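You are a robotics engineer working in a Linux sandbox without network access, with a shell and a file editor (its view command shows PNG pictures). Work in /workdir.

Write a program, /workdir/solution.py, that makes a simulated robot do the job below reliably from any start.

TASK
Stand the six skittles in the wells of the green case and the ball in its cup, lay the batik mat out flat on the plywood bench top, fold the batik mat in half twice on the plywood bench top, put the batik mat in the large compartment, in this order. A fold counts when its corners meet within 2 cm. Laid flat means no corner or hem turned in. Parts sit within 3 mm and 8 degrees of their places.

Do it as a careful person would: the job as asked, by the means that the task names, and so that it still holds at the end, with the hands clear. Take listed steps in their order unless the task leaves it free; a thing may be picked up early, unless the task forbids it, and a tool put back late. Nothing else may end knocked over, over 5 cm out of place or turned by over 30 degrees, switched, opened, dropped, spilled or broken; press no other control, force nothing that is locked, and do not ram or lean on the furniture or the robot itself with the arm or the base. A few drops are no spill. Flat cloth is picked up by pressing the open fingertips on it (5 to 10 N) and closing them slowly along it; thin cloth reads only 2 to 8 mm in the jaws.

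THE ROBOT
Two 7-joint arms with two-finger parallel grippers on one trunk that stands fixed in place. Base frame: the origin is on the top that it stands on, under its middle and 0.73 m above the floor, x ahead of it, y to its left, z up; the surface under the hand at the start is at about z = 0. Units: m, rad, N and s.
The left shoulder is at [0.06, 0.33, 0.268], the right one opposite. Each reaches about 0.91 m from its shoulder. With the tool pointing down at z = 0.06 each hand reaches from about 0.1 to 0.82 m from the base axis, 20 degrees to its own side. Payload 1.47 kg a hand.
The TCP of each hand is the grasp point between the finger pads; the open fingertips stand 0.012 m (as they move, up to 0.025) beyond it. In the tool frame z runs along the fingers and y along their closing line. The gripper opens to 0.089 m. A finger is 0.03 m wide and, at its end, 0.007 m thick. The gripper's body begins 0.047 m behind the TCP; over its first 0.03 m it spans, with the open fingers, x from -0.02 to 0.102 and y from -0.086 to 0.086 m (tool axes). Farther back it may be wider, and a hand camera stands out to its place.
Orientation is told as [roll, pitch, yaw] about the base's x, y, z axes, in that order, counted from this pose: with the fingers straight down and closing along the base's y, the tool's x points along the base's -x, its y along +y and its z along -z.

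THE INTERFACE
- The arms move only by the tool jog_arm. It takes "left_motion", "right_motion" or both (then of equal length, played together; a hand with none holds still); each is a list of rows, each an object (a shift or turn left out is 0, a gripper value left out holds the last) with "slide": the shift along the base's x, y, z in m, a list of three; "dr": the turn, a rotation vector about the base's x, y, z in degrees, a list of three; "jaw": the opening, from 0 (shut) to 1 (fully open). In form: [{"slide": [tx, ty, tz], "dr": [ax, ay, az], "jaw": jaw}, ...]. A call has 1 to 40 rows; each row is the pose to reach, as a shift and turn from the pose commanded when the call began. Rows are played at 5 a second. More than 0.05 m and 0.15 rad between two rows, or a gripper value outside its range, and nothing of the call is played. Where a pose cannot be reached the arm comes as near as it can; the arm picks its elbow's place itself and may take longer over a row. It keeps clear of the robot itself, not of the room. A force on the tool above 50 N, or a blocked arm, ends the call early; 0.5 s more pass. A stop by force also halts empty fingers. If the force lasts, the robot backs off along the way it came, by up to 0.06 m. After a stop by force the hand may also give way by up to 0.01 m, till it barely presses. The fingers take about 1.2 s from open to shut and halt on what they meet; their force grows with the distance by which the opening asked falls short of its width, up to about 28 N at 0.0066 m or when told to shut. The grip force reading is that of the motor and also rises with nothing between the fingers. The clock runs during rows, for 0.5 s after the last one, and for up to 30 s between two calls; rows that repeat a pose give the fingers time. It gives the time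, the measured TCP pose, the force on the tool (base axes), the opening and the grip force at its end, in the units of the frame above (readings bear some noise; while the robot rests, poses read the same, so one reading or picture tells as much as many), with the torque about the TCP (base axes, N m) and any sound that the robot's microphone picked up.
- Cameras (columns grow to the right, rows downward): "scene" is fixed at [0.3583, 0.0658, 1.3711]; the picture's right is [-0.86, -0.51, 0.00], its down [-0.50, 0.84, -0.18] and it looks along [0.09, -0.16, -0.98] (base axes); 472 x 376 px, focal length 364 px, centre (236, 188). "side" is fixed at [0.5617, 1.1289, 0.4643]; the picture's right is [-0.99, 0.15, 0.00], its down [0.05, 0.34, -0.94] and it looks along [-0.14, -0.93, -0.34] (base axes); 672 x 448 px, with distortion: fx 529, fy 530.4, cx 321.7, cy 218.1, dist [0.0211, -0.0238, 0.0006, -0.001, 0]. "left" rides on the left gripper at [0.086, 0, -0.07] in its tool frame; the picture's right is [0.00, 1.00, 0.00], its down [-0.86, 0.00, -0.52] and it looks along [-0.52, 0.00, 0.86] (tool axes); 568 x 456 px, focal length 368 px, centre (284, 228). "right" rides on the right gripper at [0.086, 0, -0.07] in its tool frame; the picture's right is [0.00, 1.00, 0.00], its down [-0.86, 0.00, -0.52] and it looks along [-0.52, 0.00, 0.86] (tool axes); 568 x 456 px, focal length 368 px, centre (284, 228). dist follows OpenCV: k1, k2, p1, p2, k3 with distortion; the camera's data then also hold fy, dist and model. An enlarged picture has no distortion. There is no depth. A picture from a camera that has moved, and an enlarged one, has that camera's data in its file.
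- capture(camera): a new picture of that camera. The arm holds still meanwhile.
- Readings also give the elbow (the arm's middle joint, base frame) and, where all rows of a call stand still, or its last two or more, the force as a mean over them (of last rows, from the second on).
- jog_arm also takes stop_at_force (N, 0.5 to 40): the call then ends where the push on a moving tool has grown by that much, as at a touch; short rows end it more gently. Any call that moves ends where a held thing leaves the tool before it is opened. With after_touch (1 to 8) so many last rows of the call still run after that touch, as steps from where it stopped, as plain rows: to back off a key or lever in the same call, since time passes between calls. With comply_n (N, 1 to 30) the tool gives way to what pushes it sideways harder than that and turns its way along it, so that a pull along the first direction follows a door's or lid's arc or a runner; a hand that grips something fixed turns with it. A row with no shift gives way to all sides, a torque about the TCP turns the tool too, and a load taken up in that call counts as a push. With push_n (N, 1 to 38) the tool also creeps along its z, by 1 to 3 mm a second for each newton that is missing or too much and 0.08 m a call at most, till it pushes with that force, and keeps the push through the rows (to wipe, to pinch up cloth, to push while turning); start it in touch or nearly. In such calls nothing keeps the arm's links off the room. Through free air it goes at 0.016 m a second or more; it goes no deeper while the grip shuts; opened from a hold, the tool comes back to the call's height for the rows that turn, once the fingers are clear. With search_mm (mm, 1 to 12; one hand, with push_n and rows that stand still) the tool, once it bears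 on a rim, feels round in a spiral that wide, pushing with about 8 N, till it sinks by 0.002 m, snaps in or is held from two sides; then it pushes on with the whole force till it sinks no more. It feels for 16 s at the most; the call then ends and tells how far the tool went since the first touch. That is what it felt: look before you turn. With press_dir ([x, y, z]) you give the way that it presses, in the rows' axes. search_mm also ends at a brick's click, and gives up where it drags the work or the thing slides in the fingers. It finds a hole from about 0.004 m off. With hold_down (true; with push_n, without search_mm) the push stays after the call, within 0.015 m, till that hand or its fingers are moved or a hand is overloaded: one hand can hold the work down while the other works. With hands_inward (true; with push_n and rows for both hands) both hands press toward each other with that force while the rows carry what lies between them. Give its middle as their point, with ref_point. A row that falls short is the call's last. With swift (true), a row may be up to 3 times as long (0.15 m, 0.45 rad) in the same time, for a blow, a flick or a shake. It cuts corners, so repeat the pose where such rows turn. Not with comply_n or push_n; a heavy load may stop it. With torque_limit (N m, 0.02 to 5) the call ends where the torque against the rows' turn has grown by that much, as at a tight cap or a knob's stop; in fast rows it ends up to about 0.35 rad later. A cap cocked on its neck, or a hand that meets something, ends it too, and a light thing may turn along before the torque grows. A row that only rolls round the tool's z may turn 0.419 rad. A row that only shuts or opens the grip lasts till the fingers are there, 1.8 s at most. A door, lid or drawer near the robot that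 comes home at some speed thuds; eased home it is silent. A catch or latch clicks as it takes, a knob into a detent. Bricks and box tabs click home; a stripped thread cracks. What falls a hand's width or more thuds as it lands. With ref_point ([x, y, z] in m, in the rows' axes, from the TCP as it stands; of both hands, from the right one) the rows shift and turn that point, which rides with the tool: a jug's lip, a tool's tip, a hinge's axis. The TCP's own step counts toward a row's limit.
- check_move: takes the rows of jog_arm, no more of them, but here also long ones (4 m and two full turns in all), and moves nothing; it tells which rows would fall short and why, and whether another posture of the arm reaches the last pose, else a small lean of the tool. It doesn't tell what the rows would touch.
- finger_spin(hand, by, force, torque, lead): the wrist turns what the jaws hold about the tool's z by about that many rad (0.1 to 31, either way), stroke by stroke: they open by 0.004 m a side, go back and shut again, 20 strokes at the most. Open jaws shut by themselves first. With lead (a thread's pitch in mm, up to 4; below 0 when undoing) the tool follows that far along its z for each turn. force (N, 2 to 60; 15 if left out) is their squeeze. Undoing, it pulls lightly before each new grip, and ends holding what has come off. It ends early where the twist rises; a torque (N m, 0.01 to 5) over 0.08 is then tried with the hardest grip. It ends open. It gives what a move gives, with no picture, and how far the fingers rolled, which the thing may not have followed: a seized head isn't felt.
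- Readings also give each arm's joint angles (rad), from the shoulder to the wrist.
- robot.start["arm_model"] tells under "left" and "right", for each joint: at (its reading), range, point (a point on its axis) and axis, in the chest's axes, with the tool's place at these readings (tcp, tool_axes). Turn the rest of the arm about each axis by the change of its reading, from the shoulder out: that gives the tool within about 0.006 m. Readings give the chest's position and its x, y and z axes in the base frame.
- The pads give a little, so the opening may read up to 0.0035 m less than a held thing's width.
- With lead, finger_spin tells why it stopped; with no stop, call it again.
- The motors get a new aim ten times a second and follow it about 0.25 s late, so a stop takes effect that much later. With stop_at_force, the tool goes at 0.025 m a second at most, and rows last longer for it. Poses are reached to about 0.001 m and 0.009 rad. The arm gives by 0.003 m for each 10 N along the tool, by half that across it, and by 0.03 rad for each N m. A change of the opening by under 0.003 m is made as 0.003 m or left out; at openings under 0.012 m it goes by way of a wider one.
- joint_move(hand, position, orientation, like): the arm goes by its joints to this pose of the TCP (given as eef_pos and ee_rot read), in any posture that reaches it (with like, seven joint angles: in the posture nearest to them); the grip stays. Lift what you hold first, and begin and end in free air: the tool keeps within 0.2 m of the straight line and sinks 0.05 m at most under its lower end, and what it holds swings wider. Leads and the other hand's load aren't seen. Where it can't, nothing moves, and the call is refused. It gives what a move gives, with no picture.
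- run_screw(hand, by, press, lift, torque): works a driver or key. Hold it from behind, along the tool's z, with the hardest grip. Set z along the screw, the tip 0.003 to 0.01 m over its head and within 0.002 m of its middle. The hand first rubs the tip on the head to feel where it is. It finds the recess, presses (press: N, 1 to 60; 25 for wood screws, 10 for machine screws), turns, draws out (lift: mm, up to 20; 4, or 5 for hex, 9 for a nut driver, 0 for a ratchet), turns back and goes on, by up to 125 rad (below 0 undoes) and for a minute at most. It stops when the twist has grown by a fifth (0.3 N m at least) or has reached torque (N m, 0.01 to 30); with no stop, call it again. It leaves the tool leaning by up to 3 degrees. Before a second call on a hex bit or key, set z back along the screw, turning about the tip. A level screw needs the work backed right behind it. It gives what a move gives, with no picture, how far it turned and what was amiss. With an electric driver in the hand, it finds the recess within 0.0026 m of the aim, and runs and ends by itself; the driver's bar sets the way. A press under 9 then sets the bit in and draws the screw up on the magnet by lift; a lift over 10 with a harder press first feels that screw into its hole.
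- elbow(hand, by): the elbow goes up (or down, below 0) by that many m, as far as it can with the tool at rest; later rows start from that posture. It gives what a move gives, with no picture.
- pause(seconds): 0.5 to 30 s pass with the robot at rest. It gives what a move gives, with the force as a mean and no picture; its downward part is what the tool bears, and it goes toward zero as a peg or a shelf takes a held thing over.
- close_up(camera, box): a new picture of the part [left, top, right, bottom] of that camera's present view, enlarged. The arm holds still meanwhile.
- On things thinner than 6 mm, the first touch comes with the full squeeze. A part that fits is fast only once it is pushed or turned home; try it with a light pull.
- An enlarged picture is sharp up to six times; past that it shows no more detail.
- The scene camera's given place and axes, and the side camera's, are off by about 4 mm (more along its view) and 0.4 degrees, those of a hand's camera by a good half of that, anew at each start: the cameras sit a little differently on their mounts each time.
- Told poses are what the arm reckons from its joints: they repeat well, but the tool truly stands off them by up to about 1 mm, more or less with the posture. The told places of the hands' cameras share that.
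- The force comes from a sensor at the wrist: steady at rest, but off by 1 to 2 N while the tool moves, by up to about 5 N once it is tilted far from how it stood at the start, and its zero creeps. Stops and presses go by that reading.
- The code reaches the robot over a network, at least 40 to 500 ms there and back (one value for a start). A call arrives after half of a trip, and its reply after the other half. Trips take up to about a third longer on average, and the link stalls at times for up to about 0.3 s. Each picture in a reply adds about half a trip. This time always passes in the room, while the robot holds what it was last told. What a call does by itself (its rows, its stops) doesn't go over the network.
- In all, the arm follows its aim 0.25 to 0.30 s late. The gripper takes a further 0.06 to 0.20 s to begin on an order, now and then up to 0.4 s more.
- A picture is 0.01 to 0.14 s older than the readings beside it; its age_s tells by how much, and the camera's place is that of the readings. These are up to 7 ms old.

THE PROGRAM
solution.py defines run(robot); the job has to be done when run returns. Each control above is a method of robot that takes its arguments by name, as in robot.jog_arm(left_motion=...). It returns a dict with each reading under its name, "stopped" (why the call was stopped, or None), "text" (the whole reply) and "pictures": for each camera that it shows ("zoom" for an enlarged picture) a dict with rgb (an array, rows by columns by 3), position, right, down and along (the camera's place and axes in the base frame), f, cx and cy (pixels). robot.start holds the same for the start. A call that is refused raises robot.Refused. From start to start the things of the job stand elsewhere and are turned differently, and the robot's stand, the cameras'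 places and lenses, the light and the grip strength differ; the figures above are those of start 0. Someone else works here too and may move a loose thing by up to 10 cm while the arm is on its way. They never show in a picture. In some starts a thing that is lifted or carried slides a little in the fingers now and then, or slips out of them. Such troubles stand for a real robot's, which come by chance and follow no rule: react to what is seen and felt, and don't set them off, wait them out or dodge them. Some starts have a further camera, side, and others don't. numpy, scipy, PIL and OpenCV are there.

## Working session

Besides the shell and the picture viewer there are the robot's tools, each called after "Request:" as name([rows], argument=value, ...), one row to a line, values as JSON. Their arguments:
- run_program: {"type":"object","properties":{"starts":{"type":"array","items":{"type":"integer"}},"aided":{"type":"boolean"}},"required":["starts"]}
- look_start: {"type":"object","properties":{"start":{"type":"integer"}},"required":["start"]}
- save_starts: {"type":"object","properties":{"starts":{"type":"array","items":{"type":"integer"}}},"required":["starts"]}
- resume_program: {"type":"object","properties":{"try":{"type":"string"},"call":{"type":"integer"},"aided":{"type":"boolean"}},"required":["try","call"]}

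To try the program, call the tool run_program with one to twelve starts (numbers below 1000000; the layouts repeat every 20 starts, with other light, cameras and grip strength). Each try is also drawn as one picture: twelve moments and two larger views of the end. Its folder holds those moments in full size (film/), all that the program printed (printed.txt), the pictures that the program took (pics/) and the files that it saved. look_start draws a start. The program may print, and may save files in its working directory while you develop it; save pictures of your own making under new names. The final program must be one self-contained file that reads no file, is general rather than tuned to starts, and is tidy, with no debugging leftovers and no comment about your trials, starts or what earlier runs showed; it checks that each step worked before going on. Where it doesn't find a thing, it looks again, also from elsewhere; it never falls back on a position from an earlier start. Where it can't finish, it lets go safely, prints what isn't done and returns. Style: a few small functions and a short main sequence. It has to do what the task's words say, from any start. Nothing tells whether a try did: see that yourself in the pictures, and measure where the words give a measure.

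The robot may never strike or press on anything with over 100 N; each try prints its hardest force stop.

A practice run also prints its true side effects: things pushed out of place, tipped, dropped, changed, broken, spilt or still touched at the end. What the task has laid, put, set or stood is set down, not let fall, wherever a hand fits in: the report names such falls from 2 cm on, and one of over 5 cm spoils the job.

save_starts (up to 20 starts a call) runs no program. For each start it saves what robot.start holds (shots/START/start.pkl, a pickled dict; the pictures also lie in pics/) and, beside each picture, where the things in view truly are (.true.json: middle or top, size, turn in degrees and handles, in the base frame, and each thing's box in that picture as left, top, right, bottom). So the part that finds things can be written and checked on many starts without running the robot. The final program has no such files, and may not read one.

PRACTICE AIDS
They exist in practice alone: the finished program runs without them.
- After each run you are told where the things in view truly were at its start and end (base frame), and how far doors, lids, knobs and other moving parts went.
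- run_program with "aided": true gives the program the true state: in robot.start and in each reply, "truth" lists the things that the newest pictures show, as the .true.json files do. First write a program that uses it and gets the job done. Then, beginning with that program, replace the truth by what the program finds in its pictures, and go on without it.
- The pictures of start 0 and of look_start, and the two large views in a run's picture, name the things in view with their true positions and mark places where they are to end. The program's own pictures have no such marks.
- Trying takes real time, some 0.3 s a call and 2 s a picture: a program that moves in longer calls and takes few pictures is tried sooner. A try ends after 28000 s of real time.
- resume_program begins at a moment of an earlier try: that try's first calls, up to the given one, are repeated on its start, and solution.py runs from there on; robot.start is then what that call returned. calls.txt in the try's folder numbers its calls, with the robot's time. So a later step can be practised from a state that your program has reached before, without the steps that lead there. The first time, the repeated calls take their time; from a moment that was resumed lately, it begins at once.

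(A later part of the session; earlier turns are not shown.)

View /workdir/dev/m1.png

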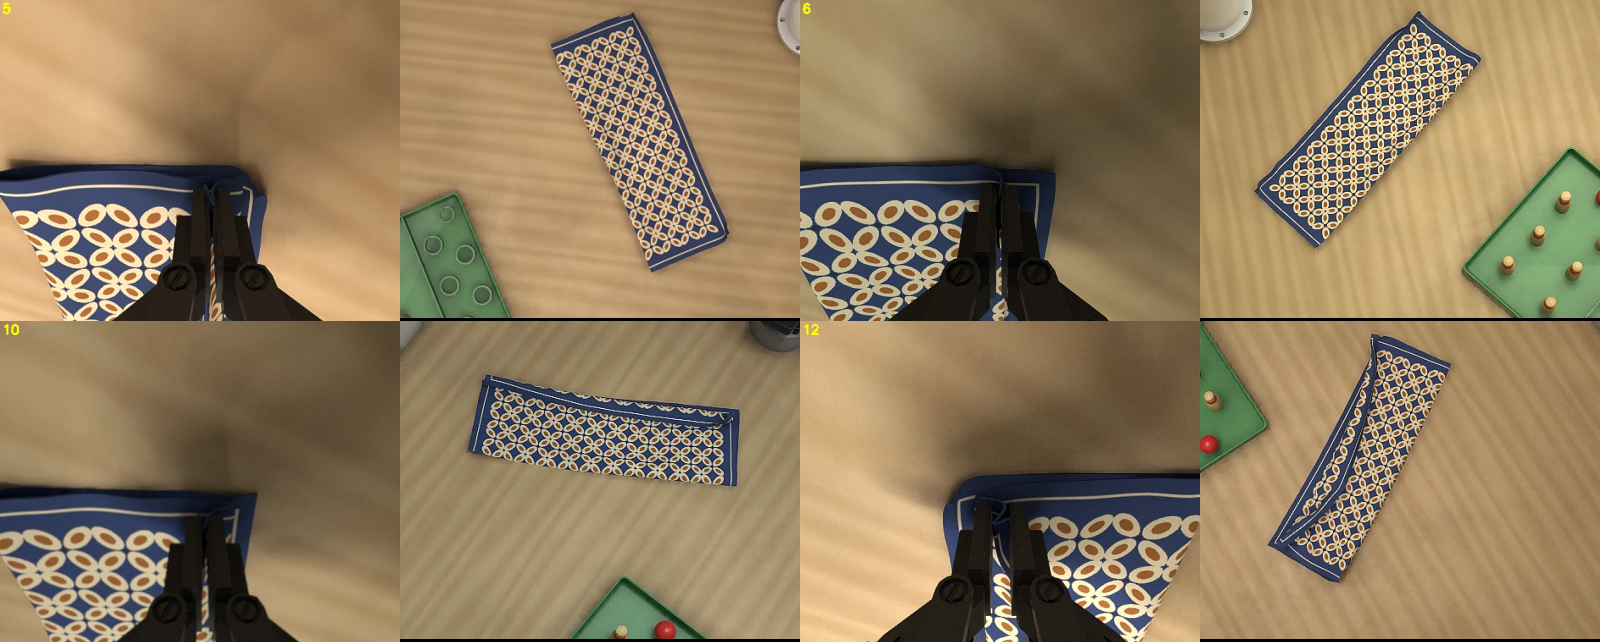

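```bash
cd /workdir; ls dev dev/parts 2>/dev/null; wc -l dev/parts/*.py; cat dev/mk.sh; cat dev/parts/a_head.py dev/parts/b_arm.py
```

```text
dev:
base0.py
casefit.npy
devlib.py
dry.py
dry1.py
ed.py
fitcase.py
kin0.py
last.sh
lg.sh
lib1.py
m1.png
m2.png
main_cloth.py
main_flat.py
main_kit.py
main_unfold.py
main_x1.py
main_x2.py
main_x3.py
main_x4.py
main_x5.py
main_x6.py
mk.sh
mont.py
parts
pics.py
rect.py
seq.py
t.py
t1.py
t2.py
t3.py
t4.py
t5.py

dev/parts:
a_head.py
b_arm.py
c_view.py
d_bench.py
e_caseview.py
f_kit.py
m_matview.py
n_cloth.py
p_fold.py
z_dev.py
   73 dev/parts/a_head.py
  254 dev/parts/b_arm.py
   78 dev/parts/c_view.py
   60 dev/parts/d_bench.py
  145 dev/parts/e_caseview.py
  188 dev/parts/f_kit.py
  150 dev/parts/m_matview.py
  266 dev/parts/n_cloth.py
   74 dev/parts/p_fold.py
   60 dev/parts/z_dev.py
 1348 total
#!/bin/bash
# mk.sh main.py : solution = parts + dev hooks + given main
cd /workdir; cat dev/parts/[a-y]_*.py dev/parts/z_dev.py "$1" > solution.py; python3 -c "import ast;ast.parse(open('solution.py').read())"; date
import cv2
import numpy as np
from scipy import ndimage, optimize
from scipy.spatial.transform import Rotation

HANDS = ("left", "right")
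UP = np.array([0.0, 0.0, 1.0])
RIGHT_ANGLE = np.pi / 2
FINGERS_DOWN = np.diag([-1.0, 1.0, -1.0])
FULL_OPENING = 0.0888
FINGERTIP = 0.0245                    # how far the nearly shut fingers reach beyond the TCP
WALL_Y = -0.465                       # the right arm stays on this side of the wall
POLE = np.array([-0.1, 0.0])          # the pole between the arms, at the height of the elbows
SAFE_Z = 0.19                         # a TCP at this height passes over everything on the bench
PARKING = {"left": (0.38, 0.48, 0.48), "right": (0.5, -0.35, 0.64)}


class Trouble(Exception):
    """A step did not work out."""


# ---------------------------------------------------------------- geometry

def unit(v):
    return np.asarray(v, float) / max(np.linalg.norm(v), 1e-12)


def heading(angle):
    return np.array([np.cos(angle), np.sin(angle)])


def bearing(v):
    return np.arctan2(v[1], v[0])


def left_of(v):
    return np.array([-v[1], v[0]])


def wrap(angle):
    return (angle + np.pi) % (2 * np.pi) - np.pi


def at(xy, z):
    return np.array([xy[0], xy[1], z])


def gap(a, b):
    return float(np.linalg.norm(np.asarray(a) - b))


def turn(vector):
    return cv2.Rodrigues(np.asarray(vector, float))[0]


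def turn_between(a, b):
    return Rotation.from_matrix(b @ a.T).as_rotvec()


def tool(camera_side, lean=0.0, toward=0.0):
    """Tool axes: the camera on the given bearing, the fingers leaning toward a bearing."""
    return turn(at(-lean * left_of(heading(toward)), 0)) @ turn(UP * (camera_side + np.pi)) @ FINGERS_DOWN


def between(a, b, step, twist=0.13):
    """How many rows it takes from pose a to pose b."""
    return max(1, int(np.ceil(max(gap(a[0], b[0]) / step, np.linalg.norm(turn_between(a[1], b[1])) / twist))))


def line(a, b, rows):
    spin = turn_between(a[1], b[1])
    return [(a[0] + (b[0] - a[0]) * t, turn(spin * t) @ a[1]) for t in np.arange(1, rows + 1) / rows]



# ---------------------------------------------------------------- the arms

class Arm:
    """Kinematics of one arm, to foresee its posture along a move."""

    def __init__(self, start, hand):
        model, chest = start["arm_model"][hand], np.array(start["chest position"])
        self.zero, self.range = np.array(model["at"]), np.array(model["range"])
        self.points, self.axes = model["point"] + chest, np.array([unit(a) for a in model["axis"]])
        self.tcp, self.tool_axes = model["tcp"] + chest, np.array(model["tool_axes"]).T
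        self.shoulder = self.points[0]
        self.swivels = (0.65, 0.85, 0.45, 1.05, 0.25) if hand == "right" else (0.0, 0.3, -0.3)

    def outward(self, p):
        return bearing(p[:2] - self.shoulder[:2])

    def twist(self, p, camera_side):
        """How far the wrist is turned from the middle of its range with the camera on this bearing."""
        return wrap(camera_side - self.outward(p) + self.swivels[0])

    def radius(self, p):
        return np.linalg.norm(np.asarray(p)[..., :2] - self.shoulder[:2], axis=-1)

    def leaning(self, place, axes):
        """A pose with the tool leaning outward as far as the arm needs to reach it."""
        for lean in np.radians(np.arange(0, 61, 3)):
            leant = turn(at(-lean * left_of(heading(self.outward(place))), 0)) @ axes
            if gap(place - 0.25 * leant[:, 2], self.shoulder) < 0.705:
                break
        return place, leant

    def forward(self, q):
        rot, shift, points, axes = np.eye(3), np.zeros(3), np.zeros((7, 3)), np.zeros((7, 3))
        for i in range(7):
            points[i], axes[i] = rot @ self.points[i] + shift, rot @ self.axes[i]
            step = turn(axes[i] * (q[i] - self.zero[i]))
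            rot, shift = step @ rot, step @ (shift - points[i]) + points[i]
        return rot @ self.tcp + shift, rot @ self.tool_axes, points, axes

    def solve(self, q, pose, swivel=None):
        """The joint angles nearest to q for a pose, with the elbow swung left by swivel; or None."""
        q = np.array(q, float)
        for _ in range(40):
            p, rot, points, axes = self.forward(q)
            error = np.r_[pose[0] - p, turn_between(rot, pose[1])]
            jacobian = np.vstack([np.cross(axes, p - points).T, axes.T])
            if swivel is not None:
                reach, upper = unit(points[4] - points[0]), points[3] - points[0]
                side = unit(np.cross(UP, reach))
                error = np.r_[error, np.linalg.norm(np.cross(reach, upper)) * np.sin(swivel) - side @ upper]
                jacobian = np.vstack([jacobian, np.r_[np.cross(axes[:3], points[3] - points[:3]) @ side, np.zeros(4)]])
            if np.abs(error[:6]).max() < 3e-4 and np.abs(error).max() < 3e-3:
                return q
            change = jacobian.T @ np.linalg.solve(jacobian @ jacobian.T + 1e-4 * np.eye(len(error)), error)
            q += change * min(1.0, 0.4 / np.abs(change).max())
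        return None

    def swivel(self, q):
        """How far the elbow is swung to the left of its highest place."""
        points = self.forward(q)[2]
        reach, upper = unit(points[4] - points[0]), points[3] - points[0]
        side = unit(np.cross(UP, reach))
        return np.arctan2(side @ upper, np.cross(reach, side) @ upper)

    def tucked(self, q):
        """The posture with the right elbow swung back from the wall if it has drifted toward it, else q itself."""
        if self.swivels[0] and self.swivel(q) < 0.35:
            better = self.solve(q, self.forward(q)[:2], 0.7)
            if self.sound(better):
                return better
        return q

    def clearance(self, q):
        """How far the arm's links stay from the wall, the pole and the things on the bench."""
        _, _, points, axes = self.forward(q)
        knuckle = points[4] + axes[4] * ((points[3] - points[4]) @ axes[4])
        widest = min(min(points[3, 1], knuckle[1]) - 0.07 * axes[3, 1], points[4, 1] - 0.05 * axes[5, 1]) - 0.055
        return min(widest - WALL_Y, points[3, 2] - 0.2, gap(points[3, :2], POLE) - 0.14)

    def sound(self, q, margin=0.0):
        if q is None or q[3] < 0.6 or min((q - self.range[:, 0]).min(), (self.range[:, 1] - q).min()) < 0.08:
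            return False
        return self.clearance(q) > margin

    def follow(self, q, poses, margin=0.0):
        """The posture after the arm has followed these poses from q, or None if it can't."""
        for pose in poses:
            q = self.solve(self.tucked(q), pose)
            if not self.sound(q, margin):
                return None
        return q

    def rows_till_tuck(self, q, poses):
        """How many of these poses the arm can follow before its elbow needs seeing to."""
        for rows, pose in enumerate(poses, 1):
            q = self.solve(q, pose)
            if q is None or self.swivels[0] and self.swivel(q) < 0.35:
                return rows
        return len(poses)

    def postures(self, pose, now):
        """Sound elbow-up postures for a pose, the preferred ones first."""
        wrist = pose[0] - 0.25 * pose[1][:, 2]
        if gap(wrist, self.shoulder) > 0.73:
            return
        seed = np.array([np.sign(self.axes[0, 2]) * self.outward(wrist), 0.1, 0, 1.8, 0, 1.25, 0])
        _, rot, _, axes = self.forward(seed)
        seed[6] = np.arctan2(np.cross(rot[:, 0], pose[1][:, 0]) @ axes[6], rot[:, 0] @ pose[1][:, 0])
        for swivel in self.swivels:
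            q = self.solve(seed, pose, swivel)
            if q is not None:
                twins = [np.r_[wrap(t[:3]), t[3:6], wrap(t[6])] for t in (q, np.r_[q[0] + np.pi, -q[1], q[2] + np.pi, q[3:]])]
                yield from sorted(filter(self.sound, twins), key=lambda t: gap(t, now))

    def posture(self, pose, now, then=()):
        """A posture for a pose that is safely reached from `now` and lets the poses in `then` follow, or None."""
        least = min(self.clearance(now), 0) - 0.002
        safe = [q for q in self.postures(pose, now)
                if all(self.clearance(now + t * (q - now)) > least for t in np.linspace(0, 1, 12))]
        return next((q for margin in (0.02, 0) for q in safe if self.follow(q, then, margin) is not None), None)


class Rig:
    """The robot: its latest readings, checked moves and pictures."""

    def __init__(self, robot):
        self.robot, self.now = robot, robot.start
        self.arms = {hand: Arm(robot.start, hand) for hand in HANDS}
        self.scene = robot.start["pictures"]["scene"]
        self.errors = dict.fromkeys((*HANDS, "scene"), np.zeros(3))

    def pose(self, hand):
        return (np.array(self.now[hand + "_eef_pos"]),
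                Rotation.from_euler("xyz", self.now[hand + "_ee_rot"]).as_matrix() @ FINGERS_DOWN)

    def place(self, hand):
        return self.pose(hand)[0]

    def joints(self, hand):
        return np.array(self.now[hand + "_joint angles"])

    def opening(self, hand):
        return self.now[hand + "_opening"]

    def order(self, name, **arguments):
        try:
            reply = getattr(self.robot, name)(**arguments)
        except self.robot.Refused as refusal:
            raise Trouble(f"{name} was refused: {refusal}")
        if "left_eef_pos" in reply:
            self.now = reply
        return reply

    def picture(self, camera):
        return remount(self.order("capture", camera=camera)["pictures"][camera], self.errors[camera])

    def close_up(self, place, radius):
        """An enlarged scene picture of a round patch of the bench."""
        size = np.array(self.scene["rgb"].shape[1::-1])
        rim = project(self.scene, [at(place + radius * heading(a), 0) for a in np.arange(0, 6.28, 0.5)])
        half = size / 2 * min(1.0, (np.ptp(rim, axis=0) / size).max())
        middle = np.clip((rim.min(0) + rim.max(0)) / 2, half, size - half)
        box = np.r_[middle - half, middle + half].round().astype(int).tolist()
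        return remount(self.order("close_up", camera="scene", box=box)["pictures"]["zoom"], self.errors["scene"])

    def jaws(self, widths, rows=1, rest=0, **options):
        """Take the fingers to {hand: opening} in so many even steps, and wait for `rest` more rows."""
        motions = {}
        for hand, width in widths.items():
            steps = [*np.linspace(self.opening(hand), width, rows + 1)[1:], *[width] * rest]
            motions[hand + "_motion"] = [{"jaw": float(np.clip(step / FULL_OPENING, 0, 1))} for step in steps]
        return not self.order("jog_arm", **motions, **options)["stopped"]

    def tuck(self, hand):
        """Swing an elbow that has drifted toward the wall back, with the tool at rest."""
        arm, q = self.arms[hand], self.joints(hand)
        drop = arm.forward(q)[2][3, 2] - arm.forward(arm.tucked(q))[2][3, 2]
        if drop > 0.01 and arm.swivel(q) > 0.08:
            self.order("elbow", hand=hand, by=-float(drop))

    def swing(self, hand, pose, then=()):
        """Go by the joints through free air, into a posture that suits the poses that come next."""
        q = self.arms[hand].posture(pose, self.joints(hand), then)
        if q is None:
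            raise Trouble(f"the {hand} hand can't reach {np.round(pose[0], 2)}")
        angles = Rotation.from_matrix(pose[1] @ FINGERS_DOWN).as_euler("xyz")
        self.order("joint_move", hand=hand, position=pose[0].tolist(), orientation=angles.tolist(), like=q.tolist())
        if gap(self.place(hand), pose[0]) > 0.01:
            raise Trouble(f"the {hand} hand was held up on its way")

    def paths(self, waypoints, step):
        """One pose a row for each hand, along straight lines through waypoints {hand: (place, axes)}."""
        here = {hand: self.pose(hand) for hand in HANDS if any(hand in w for w in waypoints)}
        paths = {hand: [] for hand in here}
        for waypoint in waypoints:
            goal = {hand: tuple(old if new is None else np.array(new, float)
                                for old, new in zip(here[hand], waypoint.get(hand, (None, None)))) for hand in here}
            rows = max(between(here[hand], goal[hand], step) for hand in here)
            for hand in here:
                paths[hand] += line(here[hand], goal[hand], rows)
            here = goal
        return paths

    def move(self, *waypoints, step=0.04, width=None, **options):
        """Move along straight lines; tells whether the hands got there unstopped."""
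        paths = self.paths(waypoints, step)
        for hand, path in paths.items():
            low = self.place(hand)[2] < 0.09
            if self.arms[hand].follow(self.joints(hand), path, -0.01 * low) is None:
                if low:
                    raise Trouble(f"the {hand} arm can't follow its path")
                self.swing(hand, self.pose(hand), path)
        while any(paths.values()):
            for hand in paths:
                self.tuck(hand)
            rows = min(self.arms[hand].rows_till_tuck(self.joints(hand), path[:40]) for hand, path in paths.items())
            motions = {}
            for hand, path in paths.items():
                place, axes = self.pose(hand)
                motions[hand + "_motion"] = [
                    {"slide": (p - place).tolist(), "dr": np.degrees(turn_between(axes, rot)).tolist(),
                     **({} if width is None else {"jaw": min(1.0, width / FULL_OPENING)})} for p, rot in path[:rows]]
            reply = self.order("jog_arm", **motions, **options)
            if reply["stopped"] or any(gap(self.place(hand), path[rows - 1][0]) > 0.008 for hand, path in paths.items()):
                return False
            paths = {hand: path[rows:] for hand, path in paths.items()}
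        return True

    def go(self, *waypoints, **options):
        """A move that must not be stopped."""
        if not self.move(*waypoints, **options):
            raise Trouble(f"a move ended early ({self.now.get('stopped') or 'it fell short'})")

    def rise(self, hands, z):
        low = {hand: self.arms[hand].leaning(at(self.place(hand), z), self.pose(hand)[1])
               for hand in hands if self.place(hand)[2] < z - 0.01}
        if low:
            self.go(low)

    def travel(self, goals, then=None, width=None):
        """Take empty hands over everything on the bench to {hand: (place, axes)}, ready for the poses in `then`."""
        self.rise(goals, SAFE_Z)
        for hand, (place, axes) in goals.items():
            over = self.arms[hand].leaning(at(place, SAFE_Z), axes) if place[2] < SAFE_Z else (place, axes)
            self.swing(hand, over, [(place, axes), *(then or {}).get(hand, [])])
        if width is not None or any(place[2] < SAFE_Z for place, _ in goals.values()):
            self.go(goals, width=width)

    def park(self, *hands):
        """Hold the hands high and to the sides, out of the scene camera's way."""
        goals = {hand: (np.array(PARKING[hand]), tool(0.0, 1.1)) for hand in hands}
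        self.travel({hand: goal for hand, goal in goals.items() if gap(self.place(hand), goal[0]) > 0.02})
```

```bash
cd /workdir; cat dev/parts/c_view.py dev/parts/d_bench.py dev/parts/m_matview.py
```

```text
# ---------------------------------------------------------------- pictures

def project(picture, points):
    d = np.asarray(points) - picture["position"]
    depth = np.maximum(d @ picture["along"], 1e-3)
    return np.stack([picture["cx"] - 0.5 + picture["f"] * (d @ picture["right"]) / depth,
                     picture["cy"] - 0.5 + picture["f"] * (d @ picture["down"]) / depth], -1)


def sight(picture, pixels):
    """The rays through pixels, not of unit length."""
    pixels = np.asarray(pixels, float) + 0.5 - (picture["cx"], picture["cy"])
    return picture["along"] + (pixels[..., :1] * picture["right"] + pixels[..., 1:] * picture["down"]) / picture["f"]


def on_level(picture, pixels, z):
    rays = sight(picture, pixels)
    return picture["position"][:2] + rays[..., :2] * (z - picture["position"][2]) / np.minimum(rays[..., 2:], -1e-3)


def remount(picture, error):
    """A picture with its camera shifted along its own axes."""
    return dict(picture, position=picture["position"] + error @ [picture["right"], picture["down"], picture["along"]])


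def climb(score, start, steps):
    """The nearby parameters with the highest score."""
    simplex = np.vstack([np.zeros(len(start)), np.eye(len(start))])
    best = optimize.minimize(lambda x: -score(start + x * steps), simplex[0], method="Nelder-Mead",
                             options={"initial_simplex": simplex, "xatol": 0.03, "adaptive": len(start) > 4})
    return start + best.x * steps


def sample(image, pixels):
    pixels = np.asarray(pixels)
    return ndimage.map_coordinates(image, [pixels[..., 1], pixels[..., 0]], order=1, cval=np.nan)


def disc(radius):
    return cv2.getStructuringElement(cv2.MORPH_ELLIPSE, (2 * int(radius) + 1,) * 2)


def tints(picture):
    """Blue over red and blue over green as logarithms, both zero on the plywood; and the brightness."""
    smooth = cv2.GaussianBlur(picture["rgb"].astype(np.float32), (0, 0), 0.7)
    log = np.log(smooth + 6)
    u, v, light = log[..., 2] - log[..., 0], log[..., 2] - log[..., 1], smooth.max(-1)
    rows, columns = np.indices(u.shape)
    x, y = np.moveaxis(on_level(picture, np.stack([columns, rows], -1), 0.0), -1, 0)
    warm = (x > 0.1) & (x < 1.0) & (abs(y) < 0.35) & (u < -0.2) & (u > -1.1) & (v < -0.1) & (v > u) & (light > 45)
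    if warm.sum() < 500:
        return u + 0.55, v + 0.36, light
    counts, edges = np.histogram(u[warm], 36, (-1.1, -0.2))
    wood = warm & (abs(u - edges[counts.argmax()] - 0.0125) < 0.05)
    return u - np.median(u[wood]), v - np.median(v[wood]), light


class Plan:
    """A picture redrawn as a map of a level plane: columns run along x, rows along y."""

    def __init__(self, picture, middle, half, z=0.002, cell=0.001):
        self.cell, self.origin = cell, np.asarray(middle[:2]) - half
        steps = np.arange(int(2 * half / cell)) * cell
        x, y = np.meshgrid(self.origin[0] + steps, self.origin[1] + steps)
        self.pixels = project(picture, np.stack([x, y, np.full_like(x, z)], -1)).astype(np.float32)
        self.u, self.v, self.light = (self.redraw(image) for image in tints(picture))
        self.seen = self.light > 0

    def redraw(self, image):
        return cv2.remap(image.astype(np.float32), self.pixels, None, cv2.INTER_LINEAR)

    def places(self, cells):
        return self.origin + np.asarray(cells) * self.cell

    def read(self, image, places):
        return sample(image.astype(np.float32, copy=False), (np.asarray(places) - self.origin) / self.cell)


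# ---------------------------------------------------------------- the bench

class Bench(Plan):
    """The free part of the bench top, from the scene camera."""

    def __init__(self, rig, picture):
        super().__init__(picture, (0.5, 0.0), 0.7, z=0.005, cell=0.004)
        self.arms = rig.arms
        wood = ((abs(self.u) < 0.12) & (abs(self.v) < 0.1) & (self.light > 30)).astype(np.uint8)
        wood = cv2.morphologyEx(wood, cv2.MORPH_OPEN, disc(5))
        x, y = np.moveaxis(self.places(np.indices(wood.shape)[::-1].transpose(1, 2, 0)), -1, 0)
        free = cv2.fillConvexPoly(np.zeros_like(wood), cv2.convexHull(cv2.findNonZero(wood)), 1)
        free &= (x > 0.125) & (y > WALL_Y) & (y < rig.arms["left"].shoulder[1] + 0.04)
        coloured = ((self.u > 0.25) & (self.v < 0.33 * self.u) & (self.light > 20)).astype(np.uint8)
        for blob in cv2.findContours(cv2.morphologyEx(coloured, cv2.MORPH_OPEN, disc(2)),
                                     cv2.RETR_EXTERNAL, cv2.CHAIN_APPROX_SIMPLE)[0]:
            cv2.fillConvexPoly(free, cv2.convexHull(blob), 0)
        self.room = ndimage.distance_transform_edt(free) * self.cell

    def room_at(self, places):
        return np.nan_to_num(self.read(self.room, np.atleast_2d(places)))

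    def site(self, cover, grips, angles):
        """The frame (origin, ahead) with most room for the points in cover and easy reach to those in grips."""
        x, y, angle = (g.ravel() for g in np.meshgrid(np.arange(0.2, 0.65, 0.01), np.arange(-0.35, 0.25, 0.01),
                                                      np.radians(angles)))
        origin, ahead = np.c_[x, y], heading(angle).T
        margin = np.full(len(x), 0.06)
        for a, b in cover:
            margin = np.minimum(margin, self.room_at(origin + a * ahead + b * left_of(ahead.T).T) - 0.02)
        for hand, points in grips.items():
            for a, b in points:
                place = origin + a * ahead + b * left_of(ahead.T).T
                reach = self.arms[hand].radius(place)
                margin = np.minimum.reduce([margin, reach - 0.25, 0.69 - reach, place[:, 1] - WALL_Y - 0.11])
        best = np.argmax(margin - 0.005 * abs(angle - np.radians(np.mean(angles))))
        log("site", origin[best], np.degrees(angle[best]), "margin", margin[best])
        return Frame(origin[best], ahead[best])


class Frame:
    """A place and a direction on the bench."""

    def __init__(self, origin, ahead):
        self.origin, self.ahead, self.left = np.asarray(origin, float), unit(ahead), left_of(unit(ahead))

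    def __call__(self, ahead, left):
        return self.origin + ahead * self.ahead + left * self.left

    def local(self, points):
        return (np.asarray(points) - self.origin) @ np.c_[self.ahead, self.left]


    def world(self, points):
        """Points in space, given as ahead, left and height."""
        return np.c_[self.origin + points[:, :2] @ [self.ahead, self.left], points[:, 2]]

    def moved(self, change):
        return Frame(self.origin + change[:2], heading(bearing(self.ahead) + change[2]))

# ---------------------------------------------------------------- seeing the mat

LONG, SHORT = 0.41, 0.29              # the mat's sides


class Spot:
    """A point on the mat's outline and the direction into the cloth from it."""

    def __init__(self, tip, inward, score=0.0, alone=False):
        self.tip, self.inward, self.score, self.alone = tip, unit(inward), score, alone
        self.clean = score > 0.8 and alone


class MatView(Plan):
    """The mat in one picture: its outline and the corners that lie on the bare bench."""

    def __init__(self, picture, middle, half=0.35):
        super().__init__(picture, middle, half)
        self.outline, self.corners = None, []
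        indigo = (self.u > 0.5) & (self.v > 0.42) & (self.v > 0.5 * self.u) & (self.light > 12)
        indigo = cv2.morphologyEx(indigo.astype(np.uint8), cv2.MORPH_OPEN, disc(1))
        if indigo.sum() < 200:
            return
        self.blue = np.clip(self.u / np.percentile(self.u[indigo > 0], 70), 0, 1.1)
        green = (self.u > 0.2) & (self.v < 0.3 * self.u)
        printed = (cv2.dilate(indigo, disc(16)) > 0) & (abs(self.u) > 0.12) & ~green & (self.light > 35)
        printed = cv2.erode(cv2.morphologyEx(printed.astype(np.uint8) | indigo, cv2.MORPH_CLOSE, disc(3)), disc(3))
        cloth = (printed > 0) | (self.blue > 0.5) & (cv2.dilate(indigo, disc(2)) > 0)
        cloth = cv2.morphologyEx(cloth.astype(np.uint8), cv2.MORPH_CLOSE, disc(5))
        outlines = cv2.findContours(cloth, cv2.RETR_EXTERNAL, cv2.CHAIN_APPROX_NONE)[0]
        outlines = [o for o in outlines if cv2.contourArea(o) > 1500 and self.patterned(o)]
        if outlines:
            best = max(outlines, key=cv2.contourArea)
            self.mask = cv2.drawContours(np.zeros_like(indigo), [best], -1, 1, -1)
            self.outline = self.places(best[::-1, 0])
            self.area = self.mask.sum() * self.cell ** 2
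            self.middle = self.places(ndimage.center_of_mass(self.mask)[::-1])
            self.whole = not (self.mask & ~ndimage.binary_erosion(self.seen, iterations=4)).any()
            self.corners = self.find_corners()

    def patterned(self, outline):
        inside = cv2.drawContours(np.zeros(self.u.shape, np.uint8), [outline], -1, 1, -1) > 0
        return (self.u[inside] < 0).mean() > 0.02

    def hem(self, start, along, inward, reach=0.03):
        """How clearly (0 to 1) a hem with its cream line runs from start along a direction."""
        stations = start + np.arange(0.012, reach, 0.003)[:, None] * along
        depths = np.arange(-0.005, 0.0155, 0.001)
        profile = np.nan_to_num(self.read(self.blue, stations[:, None] + depths[:, None] * inward))
        dip = np.max([np.minimum(profile[:, k - 3], profile[:, k + 3]) - profile[:, k] for k in range(9, 18)], 0)
        return float(np.mean(np.clip(dip / 0.2, 0, 1) * (profile[:, 7:9].max(1) > 0.65)))

    def alone(self, tip, a, b):
        """Whether the bench is bare beside both hems of a corner, where the fingers come down."""
        steps, offs = np.arange(0, 0.046, 0.005)[:, None, None], np.array([0.007, 0.013, 0.019])[:, None]
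        beside = np.r_[tip + steps * a - offs * left_of(a), tip + steps * b + offs * left_of(b)]
        return np.nan_to_num(self.read(self.mask, beside)).mean() < 0.06

    def find_corners(self):
        """The mat's own corners on the outline, the best first."""
        ring, n = self.outline, len(self.outline)
        back, ahead = np.roll(ring, 16, 0) - ring, np.roll(ring, -16, 0) - ring
        inner = np.arctan2(ahead[:, 0] * back[:, 1] - ahead[:, 1] * back[:, 0], (ahead * back).sum(1)) % (2 * np.pi)
        found = []
        for i in np.flatnonzero((inner < 2.2) & (inner == ndimage.minimum_filter1d(inner, 25, mode="wrap"))):
            sides = [ring[(i + way * np.arange(4, 24)) % n] for way in (1, -1)]
            ways = [np.linalg.svd(side - side.mean(0))[2][0] for side in sides]
            a, b = (way * np.sign(way @ (side[-1] - side[0])) for way, side in zip(ways, sides))
            if not 0.6 < (bearing(b) - bearing(a)) % (2 * np.pi) < 2.1:
                continue
            tip = sides[0].mean(0) + a * np.linalg.solve(np.c_[a, -b], sides[1].mean(0) - sides[0].mean(0))[0]
            score = min(self.hem(tip, a, left_of(a)), self.hem(tip, b, -left_of(b)))
            if score > 0.3 and gap(tip, ring[i]) < 0.007 and not any(gap(tip, c.tip) < 0.01 for c in found):
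                found.append(Spot(tip, a + b, score, self.alone(tip, a, b)))
        return sorted(found, key=lambda c: -c.score - c.alone)

    def spot(self, tip):
        """The corner at a point of the outline, or else that point with the way into the cloth."""
        for corner in self.corners:
            if gap(corner.tip, tip) < 0.012:
                return corner
        cells = self.places(np.argwhere(self.mask)[:, ::-1])
        return Spot(tip, cells[np.linalg.norm(cells - tip, axis=1) < 0.04].mean(0) - tip)

    def match(self, spot):
        """A spot that was seen in another picture, as it lies in this one; None if it isn't there."""
        if self.outline is None:
            return None
        near = self.outline[np.linalg.norm(self.outline - spot.tip, axis=1) < 0.03]
        same = [c for c in self.corners if gap(c.tip, spot.tip) < 0.03 and c.inward @ spot.inward > 0.8]
        if same:
            return min(same, key=lambda c: gap(c.tip, spot.tip))
        return self.spot(near[np.argmin(near @ spot.inward)]) if len(near) else None

    def match_side(self, spot):
        """A spot on a straight side of the mat that was seen in another picture, as it lies in this one."""
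        if self.outline is None:
            return None
        depth, along = ((self.outline - spot.tip) @ np.c_[spot.inward, left_of(spot.inward)]).T
        near = (abs(depth) < 0.03) & (abs(along) < 0.035)
        if near.sum() < 30:
            return None
        slope, shift = np.polyfit(along[near], depth[near], 1)
        return Spot(spot.tip + shift * spot.inward, spot.inward - slope * left_of(spot.inward))

    def rectangle(self):
        """The tightest rectangle round the mat: a frame with its long sides running left, and its half sides."""
        middle, sides, angle = cv2.minAreaRect(np.float32(self.outline * 1000))
        frame = Frame(np.array(middle) / 1000, heading(np.radians(angle + 90 * (sides[0] > sides[1]))))
        return frame, np.sort(sides) / 2000

    def shortfall(self):
        """How far the outline stays inside its rectangle, at most: at the corners and along the sides."""
        frame, half = self.rectangle()
        outline = frame.local(self.outline)
        corners = max(np.linalg.norm(outline - half * (i, j), axis=1).min() for i in (-1, 1) for j in (-1, 1))
        return corners, (half - abs(outline)).min(1).max()

    def lies_flat(self):
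        corners, sides = self.shortfall()
        return self.area > 0.96 * LONG * SHORT and corners < 0.015 and sides < 0.015

    def long_edges(self):
        """Pairs of corners with a long edge between them and the cloth to the left of it, the best first."""
        def flaw(a, b):
            along = bearing(b.tip - a.tip)
            return max(abs(wrap(bearing(a.inward) - along - 0.785)), abs(wrap(bearing(b.inward) - along - 2.356)))
        free = [c for c in self.corners if c.alone and c.score > 0.45]
        edges = [(a, b) for a in free for b in free if abs(gap(a.tip, b.tip) - LONG + 0.025) < 0.04 and flaw(a, b) < 0.55]
        return sorted(edges, key=lambda edge: flaw(*edge) - edge[0].score - edge[1].score)


def busyness(plan):
    """Large where small dark blue and light warm patches alternate, as in the mat's print."""
    shade, blue = (image - cv2.GaussianBlur(image, (0, 0), 2.5) for image in (np.log(plan.light + 10), plan.u))
    busy = np.sqrt(np.maximum(-shade * blue, 0))
    busy[cv2.dilate(((plan.u > 0.25) & (plan.v < 0.35 * plan.u) | ~plan.seen).astype(np.uint8), disc(2)) > 0] = 0
    return ndimage.percentile_filter(cv2.blur(busy, (3, 3)), 25, 21)


def spot_mat(picture):
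    """The middle of the mat in a whole scene picture, or None."""
    plan = Plan(picture, (0.5, 0.0), 0.65, z=0.01, cell=0.003)
    busy = busyness(plan)
    busy[:, :int((0.14 - plan.origin[0]) / plan.cell)] = 0
    labels = ndimage.label(busy > max(0.35 * busy.max(), 0.02))[0]
    best = labels.flat[busy.argmax()]
    return plan.places(ndimage.center_of_mass(labels == best)[::-1]) if best else None
```

```bash
cd /workdir; cat dev/parts/n_cloth.py
```

```text
# ---------------------------------------------------------------- handling the mat

SIDE = {"left": 1, "right": -1}
OTHER = {"left": "right", "right": "left"}
TOUCH_Z = 0.026                       # height of the TCP when the shut fingertips are on the bench
LANDING = 0.8


class Pinch:
    """A small loop of cloth between the fingers, one of which comes down on the bench outside the mat.

    The fingers close along the way into the cloth; with a skew of 45 degrees, across one hem of a corner.
    camera is the side of the closing line that the hand's camera is on, 1 for left and -1 for right."""

    def __init__(self, spot, camera, skew=0.0, depth=0.034):
        self.spot, self.camera, self.skew, self.depth = spot, camera, skew, depth

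    @property
    def width(self):
        return self.depth + 0.009

    @property
    def across(self):
        return heading(bearing(self.spot.inward) + self.skew)

    @property
    def place(self):
        along_hem = 0.015 * heading(bearing(self.spot.inward) - self.skew) if self.skew else 0
        return self.spot.tip + (self.depth - self.width / 2) * self.across + along_hem

    def axes(self, inward=None):
        """The tool's axes when the way into the cloth points as given."""
        return tool(bearing(self.spot.inward if inward is None else inward) + self.skew + self.camera * RIGHT_ANGLE)

    def pose(self, z):
        return at(self.place, z), self.axes()


class Cloth:
    """Taking, carrying and letting go of the mat."""

    def __init__(self, rig):
        self.rig, self.held = rig, {}
        self.choose_sites()

    def choose_sites(self):
        bench = self.bench = Bench(self.rig, self.rig.picture("scene"))
        a, b = SHORT / 2 + 0.015, LONG / 2
        cover = [(i * a, j * b) for i in (-1, 0, 1) for j in (-1, -0.5, 0, 0.5, 1)]
        self.site = bench.site(cover, {hand: [(i * a, s * (b - 0.015)) for i in (-1, 1)] for hand, s in SIDE.items()},
                               range(0, 65, 5))
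        self.lanes = {}
        for hand, s in SIDE.items():
            cover = [(i * w, s * (0.24 - t)) for t, w in ((0, 0.03), (0.15, 0.07), (0.3, 0.1), (0.48, 0.06)) for i in (-1, 1)]
            self.lanes[hand] = bench.site(cover, {hand: [(0, s * 0.24), (0, -s * 0.2)], OTHER[hand]: [(0, -s * 0.17)]},
                                          range(-20, 31, 5))

    def look(self, around=None, radius=0.27):
        """The mat in an enlarged scene picture."""
        for _ in range(4):
            if around is None:
                around = spot_mat(self.rig.picture("scene"))
            if around is not None:
                view = MatView(self.rig.close_up(around, radius), around)
                show(view)
                if view.outline is not None and view.whole:
                    return view
                around, radius = None if view.outline is None else view.middle, max(radius, 0.27)
        raise Trouble("the mat is not to be seen")

    def reaches(self, hand, spot):
        return (0.24 < self.rig.arms[hand].radius(spot.tip) < 0.7 and spot.tip[1] > WALL_Y + 0.09
                and self.bench.room_at(spot.tip) > 0.035)

    def twist(self, hand, pinch):
        return abs(self.rig.arms[hand].twist(pinch.place, bearing(pinch.axes()[:, 0])))

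    def squeeze(self, pinches):
        """Press the open fingers on the bench and close them along it; tells which hands caught nothing."""
        rig = self.rig
        widths = {hand: pinch.width for hand, pinch in pinches.items()}
        rig.go(*({hand: pinch.pose(z) for hand, pinch in pinches.items()} for z in (0.055, TOUCH_Z + 0.002)),
               step=0.03, width=max(widths.values()))
        rig.jaws(widths, rest=2, push_n=7)
        for _ in range(5):
            if rig.jaws(dict.fromkeys(pinches, 0.0), rows=int(1 + max(map(rig.opening, pinches)) / 0.006), rest=2, push_n=7):
                break
        rig.move({hand: (at(rig.place(hand), 0.045), None) for hand in pinches})
        return [hand for hand in pinches if not self.holds(hand, 0.0014)]

    def holds(self, hand, least=0.0007):
        return least < self.rig.opening(hand) < 0.02

    def take(self, pinches, find=MatView.match):
        """Pinch up the mat at {hand: pinch}, as the hands' own cameras find the spots."""
        rig = self.rig
        for hand, pinch in pinches.items():
            if self.twist(hand, pinch) > 2.5:
                pinch.camera *= -1
        rig.travel({hand: pinch.pose(0.12) for hand, pinch in pinches.items()},
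                   {hand: [pinch.pose(z) for z in (0.02, 0.1, SAFE_Z)] for hand, pinch in pinches.items()}, 0.04)
        self.held.update(pinches)
        for _ in range(5):
            for hand, pinch in pinches.items():
                seen = find(MatView(rig.picture(hand), pinch.spot.tip, 0.13), pinch.spot)
                if seen is None:
                    raise Trouble("the mat is no longer where it was")
                log("take", hand, pinch.spot.tip, "->", seen.tip, round(np.degrees(bearing(seen.inward))), round(seen.score, 2), seen.alone)
                pinch.spot = seen
            pinches = {hand: pinches[hand] for hand in self.squeeze(pinches)}
            if not pinches:
                return
            rig.jaws(dict.fromkeys(pinches, 0.04))
            rig.rise(pinches, 0.12)
            for pinch in pinches.values():
                pinch.depth += 0.004
        raise Trouble("the mat could not be pinched")

    def carry(self, *waypoints, **options):
        self.rig.go(*waypoints, **options)
        if not all(map(self.holds, self.held)):
            raise Trouble("the mat slipped out of the fingers")

    def let_go(self, *hands):
        """Open the fingers just over the bench and lift them out."""
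        rig = self.rig
        if any(rig.place(hand)[2] > 0.045 for hand in hands):
            rig.move({hand: (at(rig.place(hand), 0.035), None) for hand in hands})
        rig.jaws({hand: self.held.pop(hand).width + 0.01 for hand in hands})
        rig.rise(hands, SAFE_Z)

    def span(self):
        return gap(self.rig.place("left"), self.rig.place("right"))

    def both(self, ahead, span, z, ways):
        """Both hands over the site. Each corner is turned as on a flat mat drawn ahead (1) or back (-1), or between."""
        site = self.site
        return {hand: (at(site(ahead, s * span / 2), z), self.held[hand].axes(-s * site.left - ways[hand] * site.ahead))
                for hand, s in SIDE.items()}

    def stretch(self, ways):
        """Lift the mat between both hands and draw them apart till it is taut; gives their distance."""
        span = min(self.span(), 0.42) - 0.02
        self.rig.rise(HANDS, 0.12)
        self.carry(self.both(0, span, 0.27, ways))
        self.rig.move(self.both(0, 0.48, 0.27, ways), stop_at_force=3)
        log("span", self.span()); true_mat()
        return self.span()


class Spreading(Cloth):
    """Laying the mat out flat."""

    def trail(self, hand):
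        """Let the mat hang from one hand and draw it out along the bench."""
        arm, lane, s = self.rig.arms[hand], self.lanes[hand], SIDE[hand]
        def pose(place, z, lean=0.0):
            return {hand: (at(place, z), tool(arm.outward(place), lean, arm.outward(place)))}
        self.rig.rise([hand], 0.16)
        self.held[hand].camera, self.held[hand].skew = s, 0.0
        self.carry(pose(lane.origin, 0.36, 0.2), pose(lane(0, -s * 0.2), 0.51, 0.8), pose(lane(0, s * 0.05), 0.27),
                   {hand: (at(lane(0, s * 0.24), 0.1), self.held[hand].axes(-s * lane.left))})
        return self.look(lane(0, 0))

    def lay(self, span, way, ways):
        """Draw the mat that hangs by its long edge down onto the site."""
        self.carry(self.both(-way * 0.16, span, 0.31, ways))
        self.carry(self.both(-way * 0.09, span, 0.26, ways), self.both(way * 0.135, span, 0.04, ways), step=0.03)

    def set_down(self):
        """After a mishap: draw out on the bench what the hands still hold, and take them away."""
        rig = self.rig
        for hand in [hand for hand in self.held if not self.holds(hand)]:
            del self.held[hand]
            rig.jaws({hand: 0.05})
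            rig.park(hand)
        if len(self.held) == 2:
            self.put_down(min(self.span(), 0.35), dict.fromkeys(HANDS, 0))
        elif self.held:
            self.trail(*self.held)
        if self.held:
            self.let_go(*self.held)
        rig.park(*HANDS)

    def put_down(self, span, ways):
        """Lay the mat down from both hands, its lower end pointing away from the robot."""
        self.rig.rise(HANDS, 0.12)
        self.carry(self.both(0.13, span, 0.28, ways))
        self.carry(self.both(0.07, span, 0.23, ways), self.both(-0.13, span, 0.045, ways), step=0.03)

    def first_pinch(self, view):
        """The hand and the pinch to begin with: a corner if one lies free, else a hem far from the middle."""
        order = np.argsort(-np.linalg.norm(view.outline - view.middle, axis=1))
        for spot in [c for c in view.corners if c.clean] + [view.spot(tip) for tip in view.outline[order[::20]]]:
            for hand in sorted(HANDS, key=lambda hand: self.rig.arms[hand].radius(spot.tip)):
                if self.reaches(hand, spot):
                    return hand, min((Pinch(spot, camera) for camera in (1, -1)), key=lambda p: self.twist(hand, p))
        raise Trouble("no hem of the mat can be reached")

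    def tail(self, view, holder):
        """The spot of a trailed mat that is to be taken next, and how far it lies from the holding hand."""
        hand = self.rig.place(holder)[:2]
        reach = np.linalg.norm(view.outline - hand, axis=1)
        corners = [c for c in view.corners if c.score > 0.8 and gap(c.tip, hand) > reach.max() - (0.1 if c.clean else 0.03)]
        spot = max(corners, key=lambda c: gap(c.tip, hand) + 0.1 * c.clean, default=None) or view.spot(view.outline[reach.argmax()])
        return spot, gap(spot.tip, hand)

    def take_peak(self, span):
        """With a diagonal held, lay the mat down so that its other corners stick out, and change to one."""
        self.put_down(span, dict.fromkeys(HANDS, 0))
        view = self.look(self.site(-0.04, 0))
        choices = [(gap(c.tip, self.rig.place(OTHER[hand])[:2]), hand, c) for c in view.corners for hand in HANDS
                   if c.score > 0.7 and self.reaches(hand, c) and self.site.local(c.tip)[0] > -0.05]
        choices = [choice for choice in choices if choice[0] > SHORT + 0.02]
        if choices:
            _, hand, corner = max(choices, key=lambda choice: choice[0] + 0.1 * choice[2].clean)
            self.let_go(hand)
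            self.take({hand: Pinch(corner, SIDE[hand])})
            return hand

    def find_edge(self, view):
        """Go from corner to corner till the hands hold the ends of a long edge, and lay the mat down by it."""
        holder, pinch = self.first_pinch(view)
        self.take({holder: pinch})
        for _ in range(5):
            tail, length = self.tail(self.trail(holder), holder)
            log("tail", tail.tip, tail.score, tail.alone, length)
            holder = OTHER[holder]
            self.take({holder: Pinch(tail, SIDE[holder])})
            if length > 0.35:
                way, ways = 1, dict.fromkeys(HANDS, 0)
                span = self.stretch(ways)
                if span > LONG + 0.005:
                    changed = self.take_peak(span - 0.03)
                    if changed:
                        holder, ways[changed] = changed, 1
                    span = self.stretch(ways)
                if abs(span - LONG + 0.03) < 0.035:
                    return self.lay(span - 0.015, way, ways)
                self.put_down(span - 0.03, ways)
            self.let_go(OTHER[holder])
            self.rig.park(OTHER[holder])
        raise Trouble("no edge of the mat could be found")

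    def edge_pinches(self, a, b):
        """Pinches across the hem for the corners of the edge a-b, which has the cloth on its left."""
        way = 1 if (b.tip - a.tip) @ self.site.left > 0 else -1
        spots = {"left": b, "right": a} if way > 0 else {"left": a, "right": b}
        if abs(unit(b.tip - a.tip) @ self.site.left) > 0.6 and all(self.reaches(*item) for item in spots.items()):
            return way, {hand: Pinch(spots[hand], way, -s * way * np.pi / 4, 0.026) for hand, s in SIDE.items()}

    def spread(self, view):
        """Take the mat by a long edge and lay it on the site."""
        edges = [edge for edge in (self.edge_pinches(a, b) for a, b in view.long_edges()) if edge]
        if edges:
            way, pinches = edges[0]
            self.take(pinches)
            ways = dict.fromkeys(HANDS, way)
            self.lay(self.stretch(ways) - 0.008, way, ways)
        else:
            self.find_edge(view)
        true_mat("laid")
        self.let_go(*HANDS)
        self.rig.park(*HANDS)
```

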